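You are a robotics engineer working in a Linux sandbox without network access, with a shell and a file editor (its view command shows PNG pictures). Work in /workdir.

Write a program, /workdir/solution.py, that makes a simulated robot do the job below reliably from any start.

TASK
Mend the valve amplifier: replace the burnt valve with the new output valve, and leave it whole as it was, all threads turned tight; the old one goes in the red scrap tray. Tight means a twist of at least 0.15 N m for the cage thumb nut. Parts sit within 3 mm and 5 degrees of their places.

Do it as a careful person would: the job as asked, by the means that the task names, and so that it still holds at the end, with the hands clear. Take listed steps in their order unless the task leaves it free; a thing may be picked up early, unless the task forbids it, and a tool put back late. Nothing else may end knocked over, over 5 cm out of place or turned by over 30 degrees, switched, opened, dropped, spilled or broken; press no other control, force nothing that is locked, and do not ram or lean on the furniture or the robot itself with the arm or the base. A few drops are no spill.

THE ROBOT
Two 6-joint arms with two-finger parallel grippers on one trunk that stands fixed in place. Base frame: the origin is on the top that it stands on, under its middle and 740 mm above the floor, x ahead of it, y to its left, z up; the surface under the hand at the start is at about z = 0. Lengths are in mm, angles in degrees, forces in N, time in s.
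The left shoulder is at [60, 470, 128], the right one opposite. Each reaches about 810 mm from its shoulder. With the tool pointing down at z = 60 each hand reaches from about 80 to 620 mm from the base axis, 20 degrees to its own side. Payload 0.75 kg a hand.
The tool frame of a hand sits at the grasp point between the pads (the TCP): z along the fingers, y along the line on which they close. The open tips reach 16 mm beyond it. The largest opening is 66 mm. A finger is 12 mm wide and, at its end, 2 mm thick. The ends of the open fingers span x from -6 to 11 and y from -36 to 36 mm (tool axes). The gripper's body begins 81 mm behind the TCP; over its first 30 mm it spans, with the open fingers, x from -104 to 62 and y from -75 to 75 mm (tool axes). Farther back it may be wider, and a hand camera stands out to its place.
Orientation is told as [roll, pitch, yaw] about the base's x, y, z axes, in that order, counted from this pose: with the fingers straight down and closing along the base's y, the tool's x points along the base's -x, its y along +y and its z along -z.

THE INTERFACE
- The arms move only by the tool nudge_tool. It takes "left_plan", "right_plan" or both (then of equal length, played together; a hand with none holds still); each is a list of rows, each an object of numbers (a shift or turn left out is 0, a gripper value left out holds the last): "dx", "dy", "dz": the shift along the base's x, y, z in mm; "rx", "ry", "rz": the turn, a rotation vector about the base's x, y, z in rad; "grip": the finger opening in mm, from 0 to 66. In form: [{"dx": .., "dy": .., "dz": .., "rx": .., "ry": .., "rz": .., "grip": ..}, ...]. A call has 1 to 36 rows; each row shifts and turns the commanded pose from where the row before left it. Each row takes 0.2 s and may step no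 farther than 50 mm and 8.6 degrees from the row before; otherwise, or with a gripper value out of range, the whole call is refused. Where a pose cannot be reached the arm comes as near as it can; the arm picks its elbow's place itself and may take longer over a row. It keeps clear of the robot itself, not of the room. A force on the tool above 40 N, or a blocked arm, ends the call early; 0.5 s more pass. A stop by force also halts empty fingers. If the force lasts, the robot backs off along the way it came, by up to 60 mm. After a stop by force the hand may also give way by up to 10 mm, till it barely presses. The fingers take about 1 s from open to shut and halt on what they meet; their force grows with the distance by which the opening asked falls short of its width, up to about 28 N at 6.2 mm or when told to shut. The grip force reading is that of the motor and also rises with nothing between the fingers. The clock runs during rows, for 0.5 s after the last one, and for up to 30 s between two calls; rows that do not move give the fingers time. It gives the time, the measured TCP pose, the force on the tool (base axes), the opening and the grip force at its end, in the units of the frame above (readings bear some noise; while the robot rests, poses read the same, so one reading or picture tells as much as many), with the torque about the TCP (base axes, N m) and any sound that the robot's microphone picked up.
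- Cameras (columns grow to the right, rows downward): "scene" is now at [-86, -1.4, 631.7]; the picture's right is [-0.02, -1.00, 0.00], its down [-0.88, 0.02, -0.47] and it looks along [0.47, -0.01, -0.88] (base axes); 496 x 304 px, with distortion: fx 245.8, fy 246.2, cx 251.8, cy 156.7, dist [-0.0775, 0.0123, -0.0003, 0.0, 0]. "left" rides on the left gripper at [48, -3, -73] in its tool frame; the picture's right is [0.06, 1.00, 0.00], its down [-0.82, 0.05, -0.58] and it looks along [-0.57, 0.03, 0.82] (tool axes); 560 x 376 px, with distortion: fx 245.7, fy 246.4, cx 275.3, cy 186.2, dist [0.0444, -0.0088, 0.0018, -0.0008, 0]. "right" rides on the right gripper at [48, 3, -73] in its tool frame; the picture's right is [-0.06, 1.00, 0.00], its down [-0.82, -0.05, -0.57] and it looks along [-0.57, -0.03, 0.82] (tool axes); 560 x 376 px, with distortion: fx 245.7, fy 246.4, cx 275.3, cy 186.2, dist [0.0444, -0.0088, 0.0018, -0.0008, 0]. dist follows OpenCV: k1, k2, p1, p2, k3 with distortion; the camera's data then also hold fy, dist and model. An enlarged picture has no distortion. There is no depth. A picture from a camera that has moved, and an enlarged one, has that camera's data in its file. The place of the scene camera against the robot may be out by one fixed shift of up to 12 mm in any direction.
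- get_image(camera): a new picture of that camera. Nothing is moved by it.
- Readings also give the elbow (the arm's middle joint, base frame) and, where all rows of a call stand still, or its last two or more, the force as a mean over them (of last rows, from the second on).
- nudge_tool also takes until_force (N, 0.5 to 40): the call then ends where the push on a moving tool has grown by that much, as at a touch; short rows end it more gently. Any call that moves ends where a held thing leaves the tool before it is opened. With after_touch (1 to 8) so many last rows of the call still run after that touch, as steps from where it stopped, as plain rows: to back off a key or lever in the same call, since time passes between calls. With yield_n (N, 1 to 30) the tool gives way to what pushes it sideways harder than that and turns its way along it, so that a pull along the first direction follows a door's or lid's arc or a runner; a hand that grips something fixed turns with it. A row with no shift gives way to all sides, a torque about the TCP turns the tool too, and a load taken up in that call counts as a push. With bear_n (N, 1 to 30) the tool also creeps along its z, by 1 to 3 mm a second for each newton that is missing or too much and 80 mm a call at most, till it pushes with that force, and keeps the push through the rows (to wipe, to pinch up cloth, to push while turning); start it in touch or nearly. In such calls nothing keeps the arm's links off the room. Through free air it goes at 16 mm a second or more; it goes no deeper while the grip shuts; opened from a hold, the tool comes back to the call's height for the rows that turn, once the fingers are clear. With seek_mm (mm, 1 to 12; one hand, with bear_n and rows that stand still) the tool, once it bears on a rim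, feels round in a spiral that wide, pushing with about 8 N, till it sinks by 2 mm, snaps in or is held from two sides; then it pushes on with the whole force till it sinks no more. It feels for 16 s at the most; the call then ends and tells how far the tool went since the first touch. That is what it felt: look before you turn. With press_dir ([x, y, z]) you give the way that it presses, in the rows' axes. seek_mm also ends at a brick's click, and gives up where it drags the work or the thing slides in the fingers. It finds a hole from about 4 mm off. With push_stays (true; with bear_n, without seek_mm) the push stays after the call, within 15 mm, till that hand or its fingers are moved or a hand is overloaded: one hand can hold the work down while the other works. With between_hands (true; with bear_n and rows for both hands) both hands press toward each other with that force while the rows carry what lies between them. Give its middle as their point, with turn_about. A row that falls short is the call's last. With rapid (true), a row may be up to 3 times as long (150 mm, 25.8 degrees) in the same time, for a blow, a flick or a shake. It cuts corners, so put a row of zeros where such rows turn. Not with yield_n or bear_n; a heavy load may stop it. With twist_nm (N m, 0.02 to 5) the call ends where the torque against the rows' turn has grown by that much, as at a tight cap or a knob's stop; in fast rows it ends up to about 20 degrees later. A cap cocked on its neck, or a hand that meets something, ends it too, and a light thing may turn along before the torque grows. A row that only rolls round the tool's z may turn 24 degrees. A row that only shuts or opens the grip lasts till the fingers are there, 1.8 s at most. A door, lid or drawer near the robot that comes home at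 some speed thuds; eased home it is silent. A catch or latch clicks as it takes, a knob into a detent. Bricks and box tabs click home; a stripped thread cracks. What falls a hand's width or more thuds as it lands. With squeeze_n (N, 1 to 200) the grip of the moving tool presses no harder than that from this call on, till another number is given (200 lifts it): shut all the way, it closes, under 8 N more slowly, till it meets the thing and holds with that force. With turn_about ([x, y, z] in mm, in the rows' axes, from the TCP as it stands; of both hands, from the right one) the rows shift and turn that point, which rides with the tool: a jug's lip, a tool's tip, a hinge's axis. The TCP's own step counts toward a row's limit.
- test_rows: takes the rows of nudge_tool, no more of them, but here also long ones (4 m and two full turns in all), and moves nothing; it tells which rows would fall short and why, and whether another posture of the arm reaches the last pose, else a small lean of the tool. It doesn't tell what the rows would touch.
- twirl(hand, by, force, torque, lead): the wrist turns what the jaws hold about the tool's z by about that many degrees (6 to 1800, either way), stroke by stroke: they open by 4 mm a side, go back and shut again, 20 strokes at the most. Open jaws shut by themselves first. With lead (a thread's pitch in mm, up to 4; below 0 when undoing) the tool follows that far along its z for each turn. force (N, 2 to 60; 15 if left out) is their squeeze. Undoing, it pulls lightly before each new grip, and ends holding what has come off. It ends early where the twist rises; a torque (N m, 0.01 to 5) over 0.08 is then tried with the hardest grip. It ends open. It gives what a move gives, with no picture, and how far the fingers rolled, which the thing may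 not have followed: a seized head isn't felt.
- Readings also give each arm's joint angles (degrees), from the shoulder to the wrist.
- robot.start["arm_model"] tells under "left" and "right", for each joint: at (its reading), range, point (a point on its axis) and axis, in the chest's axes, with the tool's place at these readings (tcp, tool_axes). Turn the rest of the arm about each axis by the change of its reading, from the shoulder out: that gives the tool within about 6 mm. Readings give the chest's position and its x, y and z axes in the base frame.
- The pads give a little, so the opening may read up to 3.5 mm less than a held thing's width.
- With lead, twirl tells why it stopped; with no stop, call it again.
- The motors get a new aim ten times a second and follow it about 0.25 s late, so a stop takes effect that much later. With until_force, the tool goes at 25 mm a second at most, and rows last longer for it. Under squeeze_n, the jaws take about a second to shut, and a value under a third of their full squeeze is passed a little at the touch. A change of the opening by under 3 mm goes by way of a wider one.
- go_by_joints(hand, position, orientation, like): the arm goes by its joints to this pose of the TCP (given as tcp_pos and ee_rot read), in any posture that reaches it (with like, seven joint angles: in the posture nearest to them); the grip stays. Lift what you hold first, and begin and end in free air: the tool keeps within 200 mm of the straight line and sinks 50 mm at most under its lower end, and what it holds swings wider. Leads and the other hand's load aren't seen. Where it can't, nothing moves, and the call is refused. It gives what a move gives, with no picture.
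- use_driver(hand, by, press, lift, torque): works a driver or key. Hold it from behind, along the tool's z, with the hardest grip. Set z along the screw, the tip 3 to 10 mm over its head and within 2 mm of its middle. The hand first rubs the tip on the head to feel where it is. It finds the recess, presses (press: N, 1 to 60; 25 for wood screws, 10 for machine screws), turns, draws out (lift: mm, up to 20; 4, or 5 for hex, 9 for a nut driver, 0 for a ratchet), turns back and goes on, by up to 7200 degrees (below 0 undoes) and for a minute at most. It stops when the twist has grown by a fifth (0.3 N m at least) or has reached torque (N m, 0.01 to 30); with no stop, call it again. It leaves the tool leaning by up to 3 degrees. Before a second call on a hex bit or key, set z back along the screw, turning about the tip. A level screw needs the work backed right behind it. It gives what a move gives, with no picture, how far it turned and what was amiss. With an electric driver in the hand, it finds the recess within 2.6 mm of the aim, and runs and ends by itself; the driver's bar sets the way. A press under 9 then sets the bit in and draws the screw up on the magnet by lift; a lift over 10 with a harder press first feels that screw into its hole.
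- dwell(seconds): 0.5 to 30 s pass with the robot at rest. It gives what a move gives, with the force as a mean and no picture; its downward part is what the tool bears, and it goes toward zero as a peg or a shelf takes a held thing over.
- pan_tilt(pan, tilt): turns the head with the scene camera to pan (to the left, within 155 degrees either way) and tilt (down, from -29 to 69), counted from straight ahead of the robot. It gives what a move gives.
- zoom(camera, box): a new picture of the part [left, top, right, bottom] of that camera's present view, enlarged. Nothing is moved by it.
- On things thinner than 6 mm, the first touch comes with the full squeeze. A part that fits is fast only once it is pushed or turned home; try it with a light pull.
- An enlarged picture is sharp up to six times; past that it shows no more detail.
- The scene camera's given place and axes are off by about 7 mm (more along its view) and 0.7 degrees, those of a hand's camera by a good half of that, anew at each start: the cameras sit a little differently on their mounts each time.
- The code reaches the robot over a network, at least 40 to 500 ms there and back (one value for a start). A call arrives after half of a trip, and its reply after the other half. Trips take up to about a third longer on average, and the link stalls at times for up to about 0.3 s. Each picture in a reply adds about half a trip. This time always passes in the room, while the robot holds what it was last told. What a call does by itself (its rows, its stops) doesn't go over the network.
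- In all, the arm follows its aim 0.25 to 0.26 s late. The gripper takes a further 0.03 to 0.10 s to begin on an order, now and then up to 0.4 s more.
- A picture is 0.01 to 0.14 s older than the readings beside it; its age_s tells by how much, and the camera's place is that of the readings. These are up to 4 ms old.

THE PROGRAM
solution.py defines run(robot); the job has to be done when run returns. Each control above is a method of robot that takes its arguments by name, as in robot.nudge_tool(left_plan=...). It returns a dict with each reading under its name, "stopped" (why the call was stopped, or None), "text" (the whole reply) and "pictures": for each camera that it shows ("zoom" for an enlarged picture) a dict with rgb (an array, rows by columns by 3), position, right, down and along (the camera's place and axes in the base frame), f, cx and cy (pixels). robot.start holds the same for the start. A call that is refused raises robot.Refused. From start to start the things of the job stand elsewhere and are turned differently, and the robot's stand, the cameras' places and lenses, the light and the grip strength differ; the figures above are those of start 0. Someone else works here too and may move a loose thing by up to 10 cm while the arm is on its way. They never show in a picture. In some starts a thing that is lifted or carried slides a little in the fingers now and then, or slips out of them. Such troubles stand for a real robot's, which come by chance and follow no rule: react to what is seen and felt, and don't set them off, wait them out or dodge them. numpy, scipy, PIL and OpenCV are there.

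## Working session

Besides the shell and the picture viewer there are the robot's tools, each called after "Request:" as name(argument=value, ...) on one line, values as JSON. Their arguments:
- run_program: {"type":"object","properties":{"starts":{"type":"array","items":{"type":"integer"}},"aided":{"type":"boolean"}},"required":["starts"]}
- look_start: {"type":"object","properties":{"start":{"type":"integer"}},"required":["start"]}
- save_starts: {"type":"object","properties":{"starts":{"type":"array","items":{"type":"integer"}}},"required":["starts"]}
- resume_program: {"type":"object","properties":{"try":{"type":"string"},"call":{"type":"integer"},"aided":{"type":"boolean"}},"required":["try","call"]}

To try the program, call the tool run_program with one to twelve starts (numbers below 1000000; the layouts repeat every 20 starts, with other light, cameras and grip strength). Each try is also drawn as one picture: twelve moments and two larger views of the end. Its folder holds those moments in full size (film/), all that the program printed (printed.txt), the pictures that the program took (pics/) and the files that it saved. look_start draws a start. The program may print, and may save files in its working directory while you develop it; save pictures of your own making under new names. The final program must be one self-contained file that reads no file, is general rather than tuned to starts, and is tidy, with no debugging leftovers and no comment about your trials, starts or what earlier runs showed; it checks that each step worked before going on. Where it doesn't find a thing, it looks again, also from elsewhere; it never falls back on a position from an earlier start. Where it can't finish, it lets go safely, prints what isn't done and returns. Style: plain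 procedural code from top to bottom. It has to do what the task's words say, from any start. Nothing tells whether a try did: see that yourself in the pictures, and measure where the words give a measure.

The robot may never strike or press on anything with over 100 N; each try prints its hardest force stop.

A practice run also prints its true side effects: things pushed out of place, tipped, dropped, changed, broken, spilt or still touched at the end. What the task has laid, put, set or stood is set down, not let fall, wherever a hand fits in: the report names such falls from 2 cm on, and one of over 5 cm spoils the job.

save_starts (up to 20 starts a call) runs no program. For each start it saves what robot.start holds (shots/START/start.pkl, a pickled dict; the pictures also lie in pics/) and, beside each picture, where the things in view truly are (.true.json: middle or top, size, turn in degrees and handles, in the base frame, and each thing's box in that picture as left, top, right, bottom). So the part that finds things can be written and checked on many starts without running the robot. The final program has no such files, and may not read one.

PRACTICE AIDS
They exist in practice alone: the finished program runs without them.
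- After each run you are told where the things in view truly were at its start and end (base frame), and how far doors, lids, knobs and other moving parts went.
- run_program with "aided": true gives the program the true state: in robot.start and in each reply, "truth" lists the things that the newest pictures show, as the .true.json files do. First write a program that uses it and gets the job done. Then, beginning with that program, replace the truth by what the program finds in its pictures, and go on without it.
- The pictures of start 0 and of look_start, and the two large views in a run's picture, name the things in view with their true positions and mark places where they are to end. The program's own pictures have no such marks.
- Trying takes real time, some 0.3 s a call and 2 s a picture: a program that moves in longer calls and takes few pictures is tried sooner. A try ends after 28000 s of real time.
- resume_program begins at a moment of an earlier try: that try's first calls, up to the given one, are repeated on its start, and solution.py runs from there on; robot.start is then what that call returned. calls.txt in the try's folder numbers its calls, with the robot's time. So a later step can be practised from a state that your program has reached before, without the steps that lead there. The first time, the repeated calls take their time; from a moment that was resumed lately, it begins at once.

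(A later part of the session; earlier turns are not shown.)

View /tmp/m.png

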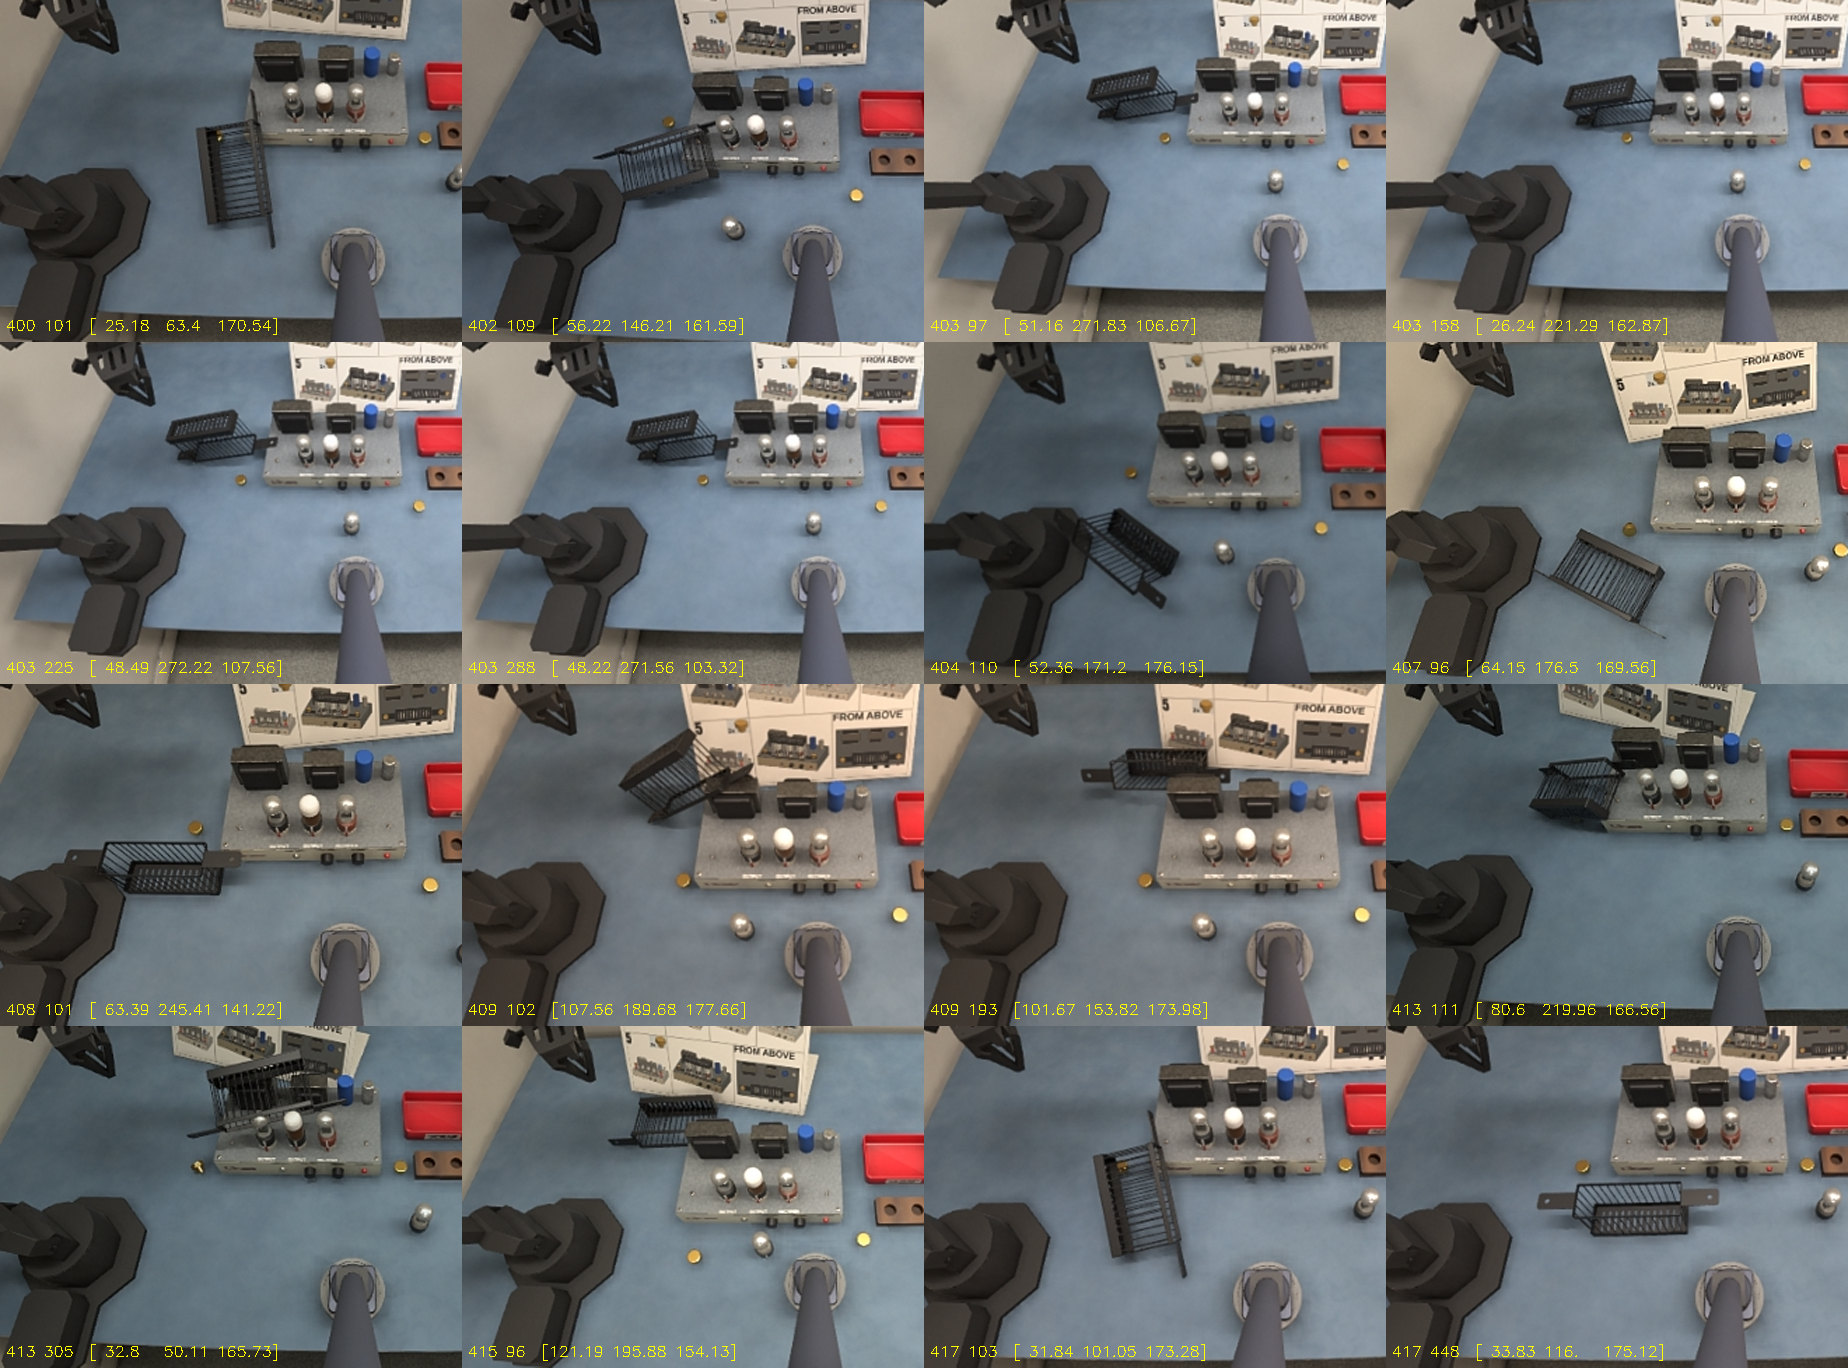

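```bash
cd /workdir; ls; ls dev; wc -l dev/p*.py; cat final.py | head -80
```

```text
dev
dev_bak1
dev_bak2
dev_bak3
dev_bak4
dev_bak5
dev_bak6
dev_bak7
dev_bak8
dev_bak9
final.py
mk.py
mont.py
pics
runs
shots
solution.py
start0
ba0.py
ba1.py
core.py
core_v1.py
dbg.py
e1.py
e10.py
e11.py
e12.py
e2.py
e3.py
e4.py
e5.py
e6.py
e7.py
e8.py
e9.py
ed.py
f1.py
f2.py
f3.py
f4.py
f5.py
fin1.py
fin2.pkl
fin2.py
fr1.py
fr2.py
fr3.py
g1.py
g2.py
g3.py
h1.py
h2.py
h3.py
h4.py
h5.py
h6.py
head.txt
kin1.py
lastscene.py
lib0.py
mock.py
off.py
p1_base.py
p2_arm.py
p3_move.py
p4_see.py
p5_job.py
t1.py
t2.py
trk.py
vt.py
  405 dev/p1_base.py
  174 dev/p2_arm.py
  253 dev/p3_move.py
  334 dev/p4_see.py
  823 dev/p5_job.py
 1989 total
#!/usr/bin/env python3
"""Builds the final solution.py from the parts, without the development calls."""
import glob, re, sys, ast
src = '\n\n'.join(open(f).read().rstrip('\n') + '\n' for f in sorted(glob.glob('dev/p[0-9]_*.py')))
src = '\n'.join(l for l in src.split('\n') if not re.match(r'\s*(dbg|dbg_fit|dbg_map|show)\(', l))
src = open('dev/head.txt').read() + src + '\n\ndef run(robot):\n    begin(robot)\n    do_steps(STEPS)\n'
out = sys.argv[1] if len(sys.argv) > 1 else 'solution.py'
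open(out, 'w').write(src)
tree = ast.parse(src)
for n, l in enumerate(src.split('\n'), 1):
    if len(l) > 120 or l != l.rstrip(): print('long', n, len(l), l[:70])
import builtins
loads = [x.id for x in ast.walk(tree) if isinstance(x, ast.Name) and isinstance(x.ctx, ast.Load)]
top = [x.name for x in tree.body if isinstance(x, (ast.FunctionDef, ast.ClassDef))]
top += [t.id for x in tree.body if isinstance(x, ast.Assign) for t in ast.walk(x) if isinstance(t, ast.Name) and isinstance(t.ctx, ast.Store)]
top += [(a.asname or a.name) for x in tree.body if isinstance(x, (ast.Import, ast.ImportFrom)) for a in x.names]
print('unused', [n for n in top if n not in loads])
for f in tree.body:
    if isinstance(f, ast.FunctionDef):
        st = {x.id for x in ast.walk(f) if isinstance(x, ast.Name) and isinstance(x.ctx, ast.Store)} | {a.arg for a in ast.walk(f) if isinstance(a, ast.arg)}
        st |= {x.name for x in ast.walk(f) if isinstance(x, (ast.FunctionDef, ast.ExceptHandler)) and x is not f}
        ld = {x.id for x in ast.walk(f) if isinstance(x, ast.Name) and isinstance(x.ctx, ast.Load)}
        if st - ld - {'_'}: print(f.name, 'unused', st - ld - {'_'})
        if ld - st - set(top) - set(dir(builtins)): print(f.name, 'UNDEFINED', ld - st - set(top) - set(dir(builtins)))
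print(len(src.split('\n')), 'lines')
```

```bash
cd /workdir; cat dev/p1_base.py dev/p2_arm.py
```

```text
import itertools

import cv2
import numpy as np
from scipy.sparse.csgraph import dijkstra
from scipy.spatial.transform import Rotation as Rot

S = {}                                   # everything that is learnt during one run
SIDE = {'left': 1, 'right': -1}
OTHER = {'left': 'right', 'right': 'left'}
DEG = np.pi / 180
UP = np.array([0., 0., 1.])
FINGERS_DOWN = np.diag([-1., 1., -1.])
JOINTS = [0, 1, 3, 4, 5, 6]


class Missed(Exception):
    """A step did not work out."""


# ---------------------------------------------------------------- frames

def frame(p=(0, 0, 0), R=np.eye(3)):
    T = np.eye(4)
    T[:3, :3], T[:3, 3] = R, p
    return T


def turn(v):
    return Rot.from_rotvec(np.array(v, float)).as_matrix()


def inv(T):
    return frame(-T[:3, :3].T @ T[:3, 3], T[:3, :3].T)


def put(T, P):
    return np.asarray(P, float) @ T[:3, :3].T + T[:3, 3]


def shifted(T, x, pivot=None):
    """T shifted by x[:3] and turned by the rotation vector x[3:] about the pivot."""
    pivot = T[:3, 3] if pivot is None else pivot
    R = turn(x[3:])
    return frame(pivot + R @ (T[:3, 3] - pivot) + x[:3], R @ T[:3, :3])


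def between(A, B):
    """The shift and the turn that take A to B."""
    return np.r_[B[:3, 3] - A[:3, 3], Rot.from_matrix(B[:3, :3] @ A[:3, :3].T).as_rotvec()]


def raised(T, dz):
    return frame(T[:3, 3] + dz * UP, T[:3, :3])


def upright(p, yaw):
    """Tool pose with the fingers straight down."""
    return frame(p, turn(UP * yaw * DEG) @ FINGERS_DOWN)


def wrap(angle):
    return (angle + 180) % 360 - 180


def yaw_of(T):
    """Turn of a thing, or of a tool that points down, about the vertical."""
    return np.degrees(np.arctan2(-T[0, 1], T[1, 1]))


def spread(mm, degrees):
    return np.diag(np.r_[np.ones(3) * mm, np.ones(3) * np.multiply(degrees, DEG)] ** 2)


def lattice(*axes):
    return np.stack(np.meshgrid(*[np.atleast_1d(a) for a in axes], indexing='ij'), -1).reshape(-1, len(axes)) * 1.


def span(half, step):
    return np.arange(-half, half + step / 2, step)


# ---------------------------------------------------------------- pictures

def make_view(picture):
    R = Rot.from_matrix(np.array([picture['right'], picture['down'], picture['along']], float).T).as_matrix()
    rgb = np.ascontiguousarray(picture['rgb'])
    return dict(T=frame(picture['position'], R), f=np.array([picture['f'], picture.get('fy', picture['f'])]),
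                c=np.array([picture['cx'], picture['cy']]), dist=np.array(picture.get('dist', np.zeros(5)), float),
                rgb=rgb, im=16 * np.sqrt(cv2.GaussianBlur(rgb.astype(np.float32), (0, 0), 0.6) + 4),
                hidden=np.zeros(rgb.shape[:2], bool))


def project(view, P):
    q = (np.asarray(P, float) - view['T'][:3, 3]) @ view['T'][:3, :3]
    depth = np.maximum(q[..., 2], 0.45 * np.hypot(q[..., 0], q[..., 1]) + 1e-6)
    x, y = q[..., 0] / depth, q[..., 1] / depth
    k1, k2, p1, p2, k3 = view['dist']
    r = x * x + y * y
    g = 1 + r * (k1 + r * (k2 + r * k3))
    return np.stack([x * g + 2 * p1 * x * y + p2 * (r + 2 * x * x),
                     y * g + p1 * (r + 2 * y * y) + 2 * p2 * x * y], -1) * view['f'] + view['c']


def sample(image, uv):
    uv = np.asarray(uv, np.float32)
    flat = uv.reshape(-1, uv.shape[-2], 2)
    out = cv2.remap(image, flat[..., 0], flat[..., 1], cv2.INTER_LINEAR, borderMode=cv2.BORDER_REPLICATE)
    return out.reshape(uv.shape[:-1] + image.shape[2:])


def in_sight(view, uv, margin=3):
    h, w = view['hidden'].shape
    u, v = uv[..., 0], uv[..., 1]
    inside = (u > margin) & (u < w - 1 - margin) & (v > margin) & (v < h - 1 - margin)
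    return inside & ~view['hidden'][np.clip(v, 0, h - 1).astype(int), np.clip(u, 0, w - 1).astype(int)]


def hide(view, P, margin=4):
    """Leaves out of the view what lies behind the hull of the points P."""
    mask = np.zeros(view['hidden'].shape, np.uint8)
    cv2.fillConvexPoly(mask, cv2.convexHull(np.round(project(view, P)).astype(np.int32)), 1)
    view['hidden'] = view['hidden'] | (cv2.dilate(mask, np.ones((2 * margin + 1,) * 2)) > 0)


# ---------------------------------------------------------------- shapes: rows of edge points and their directions

def line(a, b, n):
    a, b = np.array(a, float), np.array(b, float)
    t = (np.arange(n) + 0.5) / n
    return np.c_[a + t[:, None] * (b - a), np.tile((b - a) / np.linalg.norm(b - a), (n, 1))]


def ring(centre, r, n, start=0., sweep=360.):
    a = (start + sweep * (np.arange(n) + 0.5) / n) * DEG
    return np.c_[centre[0] + r * np.cos(a), centre[1] + r * np.sin(a), np.full(n, float(centre[2])),
                 -np.sin(a), np.cos(a), np.zeros(n)]


def oblong(x0, x1, y0, y1, z, nx, ny, cut=2):
    return ([line((x, y0 + cut, z), (x, y1 - cut, z), ny) for x in (x0, x1)]
            + [line((x0 + cut, y, z), (x1 - cut, y, z), nx) for y in (y0, y1)])


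def corners(box):
    return np.array([[x, y, z] for x in box[0:2] for y in box[2:4] for z in box[4:6]], float)


def unblocked(E, eye, boxes):
    """The edge points that no box (x0, x1, y0, y1, z0, z1) hides from the eye."""
    boxes = np.array(boxes, float)[:, None]
    d = eye - E[:, :3]
    d = np.where(np.abs(d) < 1e-6, 1e-6, d)
    a, b = (boxes[..., 0::2] + 1.2 - E[:, :3]) / d, (boxes[..., 1::2] - 1.2 - E[:, :3]) / d
    near, far = np.minimum(a, b).max(-1), np.maximum(a, b).min(-1)
    return E[~((near < far) & (far > 0) & (near < 1)).any(0)]


STUD_Y, VALVE_Y, DECK, SLOT_PITCH = 122., 54., 56., 11.
TRANSFORMERS = ((84.45, 114.5, 46.3, 130., DECK, 123.), (84.35, 114.3, -51., 14.8, DECK, 111.))
AMP_BOXES = ((-36, 132, -150, 150, 3, 55), (70, 129, 56, 119, DECK, 114), (72, 125, -43, 6, DECK, 104),
             (88, 112, -97, -73, DECK, 110), (92, 108, -135, -119, DECK, 101)) + TRANSFORMERS
KNOBS = (-52, -36, -135, 10, 12, 42)
SEATS = {'cage': frame((0, 0, DECK)), 'burnt valve': frame((0, 0, 57)), 'new valve': frame((0, 0, 57)),
         'left nut': frame((0, STUD_Y, 58)), 'right nut': frame((0, -STUD_Y, 58))}


def mounted(name):
    return np.array_equal(S['at'].get(name), SEATS.get(name, 0))


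def cage_edges():
    E = oblong(-27.1, 27.1, -80.1, 80.1, 96, 12, 36, 5) + oblong(-27.1, 27.1, -80.1, 80.1, 81.1, 8, 24, 5)
    for s in (1, -1):
        E += [line((x, s * 84, 0.6), (x, s * 131, 0.6), 12) for x in (-13.25, 13.25)]
        E.append(line((-9, s * 136.3, 0.6), (9, s * 136.3, 0.6), 6))
    return np.vstack(E)


def amp_shape(eye):
    """The amplifier, with the parts that are on it now; the origin is on the table under the middle socket."""
    E = oblong(-35.8, 132.5, -150, 150, 55.2, 40, 70) + oblong(-35.8, 132.5, -150, 150, 3.4, 20, 35)
    E += [ring((x, y, DECK), 3.45, 12) for x in (-27.45, 124.15) for y in (-141.25, 141.25)]
    for x0, x1, y0, y1, _, top in TRANSFORMERS:
        E += oblong(x0, x1, y0, y1, top, 7, 18)
        E += [line((x, y, 60), (x, y, top - 2), 10) for x in (x0, x1) for y in (y0, y1)]
    E += [ring((100.3, -84.3, 111.8), 14.6, 24), ring((100.6, -127.3, 102.4), 10.3, 16)]
    boxes = list(AMP_BOXES)
    if mounted('cage'):
        E.append(cage_edges() + [0, 0, DECK, 0, 0, 0])
        boxes.append((-27, 27, -80, 80, DECK, 152))
    else:
        middle = [0] * (mounted('burnt valve') or mounted('new valve'))
        boxes += [(-15, 15, y - 15, y + 15, DECK, 143) for y in [-VALVE_Y, VALVE_Y] + middle]
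    for hand, s in SIDE.items():
        if mounted(hand + ' nut'):
            E.append(ring((0, s * STUD_Y, 76.3), 11.9, 32))
            boxes.append((-11, 11, s * STUD_Y - 11, s * STUD_Y + 11, 66, 76))
    return unblocked(np.vstack(E), eye, boxes)


def cage_shape(eye):
    """The cage with its rim and the slots in its top; a slot's near edge is the cleaner one."""
    E = [line((-15, y + side, 96), (15, y + side, 96), 6 if side * (eye[1] - y) > 0 else 2)
         for y in span(66, SLOT_PITCH) for side in (-2, 2)]
    E += [line((-22, y, 96), (22, y, 96), 14) for y in (-80.1, 80.1)] + oblong(-27.1, 27.1, -80.1, 80.1, 0, 8, 24, 5)
    return unblocked(np.vstack(E + [cage_edges()]), eye, [(-27, 27, -80, 80, 0, 96)])


CAGE_SOLIDS = np.array([corners(box) for s in (1, -1) for box in (
    (-27, 27, 0, 80 * s, 81, 96), (26 * s, 27 * s, -80, 80, 0, 8), (-27, 27, 79 * s, 80 * s, 0, 8),
    (-13, 13, 80 * s, 136 * s, 0, 1))])


def tray_shape(eye):
    E = oblong(-49.7, 49.7, -74.7, 74.7, 34, 24, 36, 12) + oblong(-50, 50, -75, 75, 0, 16, 24, 12)
    return unblocked(np.vstack(E), eye, [(-50, 50, -75, 75, 0, 34)])


def outline(eye, solid):
    """The outline of a convex body that is round about its z, given by its profile (r, z) from the bottom up."""
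    far, side, path = np.hypot(eye[0], eye[1]), np.arctan2(eye[1], eye[0]), []
    for (r0, z0), (r1, z1) in zip([(0, solid[0][1])] + solid, solid + [(0, solid[-1][1])]):
        facing = np.arccos(np.clip((r0 * (z1 - z0) + (r1 - r0) * (eye[2] - z0)) / ((z1 - z0) * far + 1e-9), -1, 1))
        path += [(facing, r0, z0), (facing, r1, z1)]
    path = np.array(path)
    way = np.r_[0, np.cumsum(np.hypot(np.diff(path[:, 0]) * path[1:, 1], np.hypot(*np.diff(path[:, 1:], axis=0).T)))]
    a, r, z = (np.interp(np.arange(1, way[-1], 2)[:, None] + [0, .01], way, column) for column in path.T)
    P = np.vstack([np.dstack([r * np.cos(side + s * a), r * np.sin(side + s * a), z])[np.sin(a[:, 0]) > 1e-6]
                   for s in (1, -1)])
    return np.c_[P[:, 0], 100 * (P[:, 1] - P[:, 0])]


def round_shape(eye, solids, rings):
    """Edges of a thing that is round about its z: the outlines of its solid parts, and rings (r, z) that show on it."""
    E = np.vstack([outline(eye, solid) for solid in solids])
    E = np.vstack([E[~np.isin(E[:, 2], [z for _, z in rings])]] + [ring((0, 0, z), r, 40) for r, z in rings])
    way = (eye - E[:, :3]) / np.linalg.norm(eye - E[:, :3], axis=1)[:, None]
    P = E[:, None, :3] + way[:, None] * np.geomspace(1, 90, 40)[:, None]
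    inside = [np.hypot(P[..., 0], P[..., 1]) < np.interp(P[..., 2], *np.array(solid).T[::-1], 0, 0) - 0.4
              for solid in solids]
    return E[~np.any(inside, (0, 2))]


def nut_shape(eye):
    return round_shape(eye, [[(7, 0), (7, 10)], [(11.9, 10.5), (11.9, 18.3)]], [(7, 0), (11.9, 10.5), (11.9, 18.3)])


VALVE_BASE, VALVE_TOP = [(15.9, 14), (15.9, 33)], [(14.75, 74), (13.2, 81), (8.05, 85.7)]


def valve_shape(eye):
    """The origin is at the tip of the spigot, and the white stripe faces -x. Two discs show through the glass."""
    return round_shape(eye, [VALVE_BASE, [(12.6, 68), (14.75, 72.9)] + VALVE_TOP],
                       [(15.9, 33), (14.4, 33.7), (12.6, 39.65), (12.6, 68), (14.75, 72.9), (8.05, 85.7)])


def burnt_shape(eye):
    """The glass of the burnt valve is brown, under a long white top."""
    return round_shape(eye, [VALVE_BASE, [(14.4, 33.7), (14.4, 63.75)], [(14.75, 63.75)] + VALVE_TOP],
                       [(14.4, 33.7), (14.75, 63.75)])


def finger_shape(gap):
    E = []
    for s in (1, -1):
        E += [line((7.7, s * (gap / 2 + .1), 16), (0.1, s * gap / 2, 15.45), 10),
              line((-0.88, s * (gap / 2 - .05), 15.4), (-22.93, s * (gap / 2 + 6.08), -45), 40)[1:],
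              line((8.63, s * (gap / 2 + 1.93), 16), (15.96, s * (gap / 2 + 17.22), -20), 30)[1:]]
    return np.vstack(E)


FINGERTIPS = np.array([4., 0., 16.])
FINGER_HULL = np.array([[9, 0, 16], [-1, 0, 16], [9, 2, 16], [-28, 7.6, -60], [16, 17.2, -20], [22, 45, -45],
                        [0, 45, -62], [0, 7.6, -62]])


def hoops(*sizes):
    return np.vstack([ring((0, 0, z), r, 8, 22.5)[:, :3] for r, z in sizes])


# For each kind of thing: its edges, points on its outside, the boxes that it fills and their rounding, the tilts at
# which it can rest and at which it may be set down, the height at which it is gripped, where that point then lies in
# the tool's frame, how far the fingers go down round it, the opening before and after, its weight, the points that
# have to meet their places, and how far one picture can be trusted on its height and tilt.
KINDS = {
    'nut': dict(shape=nut_shape, hull=hoops((7, 0), (12, 10), (12, 19)), boxes=[(-4, 4, -4, 4, 6, 12)], rounding=8,
                tilts=(0, 64, 90, 180), set_downs=(0, 12, 64, 90, 100, 180), grip=14.5, pad=(1.5, 0, 9), depth=20,
                wide=36, width=22.4, weight=0.4, tips=[(0, 0, 0), (0, 0, 10)], trust=0.05),
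    'valve': dict(shape=valve_shape, hull=hoops((4, 0), (16, 14), (16, 34), (15, 55), (15, 76), (8, 86)),
                  boxes=[(0, 0, 0, 0, 16, 72)], rounding=16,
                  tilts=(0, 92), set_downs=(0, 92), grip=66, pad=(1.5, 0, 8), depth=36, wide=42, width=27.6, weight=0.4,
                  tips=[(0, 0, 0), (0, 0, 20)], trust=1),
    'cage': dict(shape=cage_shape, hull=np.vstack([lattice((-27, 27), span(80, 32), (0, 48, 96)),
                                                   lattice(0, (-80, 80), (0, 48)),
                                                   lattice((-13, 13), (-136, -110, 110, 136), 0)]),
                 boxes=[(-27, 27, -80, 80, 0, 96), (-13, 13, -136, 136, 0, 2)], rounding=0,
                 tilts=(0,), set_downs=(0,), grip=88.5, pad=(0, 0, 5), depth=27, wide=66, width=53.4, weight=2,
                 tips=[(0, STUD_Y, 0), (0, -STUD_Y, 0)], trust=1),
    'tray': dict(shape=tray_shape, hull=corners((-50, 50, -75, 75, 0, 34)), rounding=0, tilts=(0,), trust=1,
                 boxes=[(-50, 50, -75, 75, 0, 4), (-50, -45, -75, 75, 0, 34), (45, 50, -75, 75, 0, 34),
                        (-50, 50, -75, -70, 0, 34), (-50, 50, 70, 75, 0, 34)])}
KINDS['burnt valve'] = dict(KINDS['valve'], shape=burnt_shape)


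def kind(name):
    return KINDS.get(name) or KINDS[name.split()[-1]]


def is_round(name):
    return name.endswith(('nut', 'valve'))


def middle_of(name):
    return kind(name)['hull'][:, 2].max() / 2 * UP


# ---------------------------------------------------------------- fitting shapes to pictures

def picture_edges(view, T, E):
    uv = project(view, put(T, E[:, :3]))
    t = project(view, put(T, E[:, :3] + 0.5 * E[:, 3:])) - uv
    return uv, t / (np.linalg.norm(t, axis=1)[:, None] + 1e-9)


def nearest_edges(view, T, shape, reach):
    """For each edge point of the shape: the edge next to it in the picture, its normal, and a weight."""
    E = shape(put(inv(T), view['T'][:3, 3]))
    uv, t = picture_edges(view, T, E)
    ok = in_sight(view, uv)
    E, uv, t = E[ok], uv[ok], t[ok]
    n = np.c_[-t[:, 1], t[:, 0]]
    if not len(E):
        return E[:, :3], uv, n, np.zeros(0)
    s = np.arange(-reach - 1.5, reach + 1.51, 0.5)
    profile = sum(sample(view['im'], (uv + k * t)[:, None] + s[None, :, None] * n[:, None]) for k in (-1, 0, 1)) / 3
    g, s = np.linalg.norm(profile[:, 4:] - profile[:, :-4], axis=2) / 2, s[2:-2]
    peak = (g[:, 1:-1] >= g[:, :-2]) & (g[:, 1:-1] > g[:, 2:])
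    merit = peak * np.sqrt(g[:, 1:-1]) * np.exp(-0.5 * (s[1:-1] / (0.7 * reach)) ** 2)
    i, k = merit.argmax(1) + 1, np.arange(len(E))
    before, best, after = g[k, i - 1], g[k, i], g[k, i + 1]
    offset = np.clip(s[i] + 0.25 * (before - after) / np.minimum(before - 2 * best + after, -1e-6), -reach, reach)
    return E[:, :3], uv + offset[:, None] * n, n, np.clip((best - 2) / 8, 0, 1) * (merit.max(1) > 0)


def fit(views, shape, T0, cov, pivot=None, reaches=(8, 5, 3, 2, 2), x=np.zeros(6)):
    """Pose of a shape from its edges in the views, with T0 and cov as what was known before.
    Gives the pose, its step x from T0, the share of edges that match, and the information of the pictures."""
    L = np.linalg.cholesky(cov + spread(1e-4, 1e-4))
    z = np.linalg.solve(L, x)
    for reach in reaches:
        found = [(view,) + nearest_edges(view, shifted(T0, L @ z, pivot), shape, reach) for view in views]
        weight = np.concatenate([f[4] for f in found])
        if len(weight) < 12:
            return dict(T=T0, x=np.zeros(6), score=0., count=0, info=np.zeros((6, 6)))

        def misses(step):
            T = shifted(T0, step, pivot)
            return np.concatenate([((project(v, put(T, P)) - uv) * n).sum(1) for v, P, uv, n, _ in found])

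        for _ in range(3):
            r = misses(L @ z)
            J = np.stack([(misses(L @ z + e * h) - r) / h for e, h in zip(np.eye(6), [.01] * 3 + [1e-4] * 3)], 1)
            W = weight / (1 + (r / (0.25 * reach)) ** 2) ** 2 / 2
            info = J.T @ (J * W[:, None])
            z = z - np.linalg.solve(L.T @ info @ L + np.eye(6), L.T @ J.T @ (W * r) + z)
    match = weight * np.exp(-misses(L @ z) ** 2)
    return dict(T=shifted(T0, L @ z, pivot), x=L @ z, score=match.mean(), count=len(weight), info=info)


def edge_maps(view):
    """For twelve directions: how much of an edge of that direction lies near each pixel."""
    im = cv2.GaussianBlur(view['im'], (0, 0), 0.8)
    gx, gy = cv2.Sobel(im, -1, 1, 0) / 8, cv2.Sobel(im, -1, 0, 1) / 8
    maps = []
    for a in np.arange(12) * np.pi / 12:
        along = np.linalg.norm(gx * np.cos(a) + gy * np.sin(a), axis=2)
        across = np.linalg.norm(gy * np.cos(a) - gx * np.sin(a), axis=2)
        m = np.clip((across - 2 * along - 1) / 5, 0, 1).astype(np.float32)
        m[view['hidden']] = 0.1
        m = cv2.GaussianBlur(cv2.dilate(m, np.ones((3, 3))), (0, 0), 1.5)
        maps.append(m - 0.5 * cv2.GaussianBlur(m, (0, 0), 12))
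    return np.pad(np.array(maps), ((0, 0), (1, 1), (1, 1)))


def best_steps(view, shape, T0, steps, pivot, apart, n, maps=None):
    """The n steps from T0, a way apart, at which the shape lies best on the picture's edges, each with its merit."""
    maps = edge_maps(view) if maps is None else maps
    E = shape(put(inv(T0), view['T'][:3, 3]))
    E = E[::len(E) // 200 + 1]
    P, D = put(T0, E[:, :3]) - pivot, E[:, 3:] @ T0[:3, :3].T
    merit = []
    for part in np.array_split(steps, len(steps) // 1500 + 1):
        R = Rot.from_rotvec(part[:, 3:]).as_matrix().transpose(0, 2, 1)
        Q = P @ R + pivot + part[:, None, :3]
        uv = project(view, Q)
        t = project(view, Q + 0.5 * D @ R) - uv
        way = np.round(np.arctan2(t[..., 1], t[..., 0]) * 12 / np.pi).astype(int) % 12
        merit.append(maps[way, np.clip(uv[..., 1] + 1.5, 0, maps.shape[1] - 1).astype(int),
                          np.clip(uv[..., 0] + 1.5, 0, maps.shape[2] - 1).astype(int)].sum(1) / np.sqrt(len(E) + 1))
    merit, best = np.concatenate(merit), []
    for _ in range(n):
        best.append((merit.max(), steps[merit.argmax()]))
        merit[np.linalg.norm((steps - best[-1][1]) / apart, axis=1) < 1] = -np.inf
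    return best
# ---------------------------------------------------------------- the arms, and where their hands truly are

# The errors of an arm: joint offsets, the shift and turn of its foot and of its tool, and what is left locally.
ERROR_SIZES = np.r_[np.array([1.5, 1.5, 1.5, 3.5, 3, 3]) * DEG, [10] * 3, [1 * DEG] * 3, [1] * 3, [.3 * DEG] * 3,
                    [1] * 3, [.25 * DEG] * 3]
POSE_WEIGHTS = np.array([1, 1, 1, 150, 150, 150])


def chain(hand, q):
    """For rows of joint angles (rad): the axes and points of the six joints, and the tool's pose as it is read."""
    arm, q = S[hand]['model'], np.atleast_2d(q)
    T, axes, points = np.tile(np.eye(4), (len(q), 1, 1)), [], []
    for axis, point, angle in zip(arm['axis'], arm['point'], (q - arm['at']).T):
        axes.append(T[:, :3, :3] @ axis)
        points.append(T[:, :3, :3] @ point + T[:, :3, 3])
        K, joint = np.cross(np.eye(3), axis), np.tile(np.eye(4), (len(q), 1, 1))
        joint[:, :3, :3] += np.sin(angle)[:, None, None] * K + (1 - np.cos(angle))[:, None, None] * (K @ K)
        joint[:, :3, 3] = point - joint[:, :3, :3] @ point
        T = T @ joint
    return np.stack(axes, 1), np.stack(points, 1), T @ arm['tool']


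def reading(hand, q):
    return chain(hand, q)[2][0]


def true_chain(hand, q):
    """The same as chain, with the arm's errors as they are known, in the amplifier's frame."""
    errors = S[hand]['errors']
    axes, points, T = chain(hand, q + errors[:6])
    foot = shifted(np.eye(4), errors[6:12], S[hand]['model']['point'][0])
    T = foot @ T @ frame(errors[12:15], turn(errors[15:18]))
    T[:, :3, 3] += errors[18:21]
    T[:, :3, :3] = turn(errors[21:24]) @ T[:, :3, :3]
    foot = inv(S['amp']) @ foot
    return axes @ foot[:3, :3].T, put(foot, points), inv(S['amp']) @ T


def tool(hand):
    """The best guess at the true pose of the tool, in the amplifier's frame."""
    return true_chain(hand, S[hand]['q'])[2][0]


def solve(hand, T, q, model=true_chain):
    """The joint angles near q at which the tool is at T, or None."""
    for _ in range(40):
        axes, points, now = (part[0] for part in model(hand, q))
        miss = between(now, T) * POSE_WEIGHTS
        if np.linalg.norm(miss) < 0.02:
            return q
        J = np.vstack([np.cross(axes, now[:3, 3] - points).T, axes.T]) * POSE_WEIGHTS[:, None]
        q = q + np.linalg.solve(J.T @ J + 20 * np.eye(6), J.T @ miss) / max(1, np.linalg.norm(miss) / 80)
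    return None


def note_reading(hand, T):
    rough = np.array(S['now'][hand + '_joint angles'])[JOINTS] * DEG
    q = solve(hand, T, rough, chain)
    S[hand]['q'] = rough if q is None or np.abs(q - rough).max() > 0.1 else q


def call(name, **arguments):
    reply = getattr(S['robot'], name)(**arguments)
    sounds = ' '.join(row for row in reply['text'].splitlines() if row.startswith('heard'))
    S['valves_out'] += sounds.count('pop') - sounds.count('snap')
    if 'left_tcp_pos' in reply:
        before, S['now'] = S.get('now'), reply
        for hand in SIDE:
            if not before or any(before[hand + key] != reply[hand + key] for key in ('_tcp_pos', '_ee_rot')):
                R = Rot.from_euler('xyz', reply[hand + '_ee_rot'], degrees=True).as_matrix() @ FINGERS_DOWN
                note_reading(hand, frame(reply[hand + '_tcp_pos'] + S[hand]['bias'], R))
    return reply


def gap(hand):
    return S['now'][hand + '_finger_gap']


def nominal_mount(hand):
    s = SIDE[hand]
    axes = [[0.0599 * s, 0.9982, 0], [-0.8168, 0.049 * s, -0.575], [-0.574, 0.0344 * s, 0.8182]]
    return frame((47.7, -2.9 * s, -73.9), Rot.from_matrix(np.array(axes).T).as_matrix())


def look(hand):
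    """A picture of a hand's camera, placed in the tool's frame."""
    H = S[hand]
    view = make_view(call('get_image', camera=hand)['pictures'][hand])
    read = view['T'] @ inv(nominal_mount(hand))
    note_reading(hand, read)
    H['bias'] = H['bias'] + 0.4 * np.clip(read[:3, 3] - S['now'][hand + '_tcp_pos'] - H['bias'], -1, 1)
    view['T'] = H['mount']
    for s in (1, -1):
        hide(view, (FINGER_HULL + [0, gap(hand) / 2, 0]) * [1, s, 1])
    other = inv(tool(hand)) @ tool(OTHER[hand])
    if np.linalg.norm(other[:3, 3]) < 350:
        for box in BODY_BOXES + ((-20, 20, -45, 45, -81, 16),):
            hide(view, put(other, corners(box)))
    return view


def placed(view, T):
    return dict(view, T=T @ view['T'])


def calibrate_camera(hand):
    """Finds the camera's place on the hand from the outline of the open fingers. Tells whether it matched."""
    view, E, mount = look(hand), finger_shape(gap(hand)), nominal_mount(hand)
    view.update(T=mount, hidden=np.zeros_like(view['hidden']))
    steps = lattice(span(10, .5), span(10, .5), span(12, 1.5), 0, 0, 0)
    best = max((fit([view], lambda eye: E, np.eye(4), spread(4, .3), mount[:3, 3], (4, 3, 2, 2), x) for _, x in
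                best_steps(view, lambda eye: E, np.eye(4), steps, mount[:3, 3], (2, 2, 4, 1, 1, 1), 6)),
               key=lambda f: f['score'])
    S[hand]['mount'] = inv(best['T']) @ mount
    dbg('mount', hand, best['score'], best['x'][:3], best['x'][3:] / DEG)
    return best['score'] > 0.75


def error_effects(hand):
    """How each error of the arm shifts and turns its tool, in the amplifier's frame."""
    axes, points, T = (part[0] for part in true_chain(hand, S[hand]['q']))
    tcp, base = T[:3, 3], np.kron(np.eye(2), S['amp'][:3, :3].T)
    lever = np.block([[np.eye(3), np.cross(np.eye(3), tcp - points[0]).T], [np.zeros((3, 3)), np.eye(3)]])
    return np.hstack([np.vstack([np.cross(axes, tcp - points).T, axes.T]), lever @ base,
                      np.kron(np.eye(2), T[:3, :3]), base])


def take_bearing(hand, view, wide=False):
    """Learns the arm's errors from the amplifier's edges in a picture of its camera. Tells whether they matched."""
    H, view = S[hand], dict(view)
    if H['held']:
        hide(view, put(H['hold'], kind(H['held'])['hull']), 8)
    way = between(H['last_bearing'], reading(hand, H['q']))
    keep = np.exp(-0.002 - np.linalg.norm(way[:3]) / 150 - np.linalg.norm(way[3:]) / 2)
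    fade = np.r_[np.ones(18), np.full(6, keep)]
    H['errors'], H['last_bearing'] = H['errors'] * fade, reading(hand, H['q'])
    H['cov'] = H['cov'] * np.outer(fade, fade) + np.diag((1 - fade ** 2) * ERROR_SIZES ** 2)
    J = error_effects(hand)
    T, cov = tool(hand), J @ H['cov'] @ J.T
    views, tcp, eye = [placed(view, T)], T[:3, 3], put(T, H['mount'][:3, 3])
    fits = [fit(views, amp_shape, np.eye(4), cov, tcp, reaches) for reaches in ((3, 2, 2), (8, 5, 3, 2, 2))]
    if max(f['score'] for f in fits) < 0.6 and fits[0]['count'] > 60 or wide:
        turns, maps, starts = lattice(0, 0, 0, *[span(9, 1) * DEG] * 3), edge_maps(view), []
        for offset in ((0, 0, 0), (9, 9, 0), (9, -9, 0), (-9, 9, 0), (-9, -9, 0)):
            steps = best_steps(views[0], amp_shape, frame(offset), turns, eye, .045, 2, maps)
            starts += [between(frame(tcp), shifted(frame(tcp + offset), x, eye)) for _, x in steps]
        fits += [fit(views, amp_shape, np.eye(4), cov, tcp, x=x) for x in starts]
    best = max(fits, key=lambda f: f['score'] - 0.01 * min(np.linalg.norm(f['x'][:3]), 10))
    good = best['score'] > 0.4 + 0.01 * min(np.linalg.norm(best['x'][:3]), 10) and best['count'] > 40
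    if good:
        gain = H['cov'] @ J.T @ np.linalg.inv(cov)
        for _ in range(2):
            H['errors'] = H['errors'] + gain @ between(tool(hand), inv(best['T']) @ T)
        H['cov'] = H['cov'] - gain @ (cov - np.linalg.inv(np.linalg.inv(cov) + best['info'])) @ gain.T
    dbg_fit('bearing ' + hand, views, amp_shape, best)
    return good


def begin(robot):
    S.clear()
    S.update(robot=robot, amp=np.eye(4), scene_fix=np.eye(4), clutter=None, lost=set(), misses=[], valves_out=0,
             at={name: T for name, T in SEATS.items() if name != 'new valve'})
    chest = np.array(robot.start['chest position'])
    for hand in SIDE:
        told = robot.start['arm_model'][hand]
        end = frame(told['tcp'] + chest, Rot.from_matrix(np.array(told['tool_axes']).T).as_matrix())
        axis, point = np.array(told['axis'])[JOINTS], np.array(told['point'])[JOINTS] + chest
        axis[5], point[5] = end[:3, 2] * np.sign(end[:3, 2] @ axis[5]), put(end, (0, 0, -95))
        model = dict(axis=axis / np.linalg.norm(axis, axis=1)[:, None], point=point, tool=end,
                     at=np.array(told['at'])[JOINTS] * DEG)
        S[hand] = dict(model=model, errors=np.zeros(24), cov=np.diag(ERROR_SIZES ** 2), mount=nominal_mount(hand),
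                       bias=np.zeros(3), last_bearing=np.eye(4), sag=np.zeros(6), held=None, hold=None, aim=None,
                       nut_height=0., free_twists=[])
    call('dwell', seconds=0.5)
```

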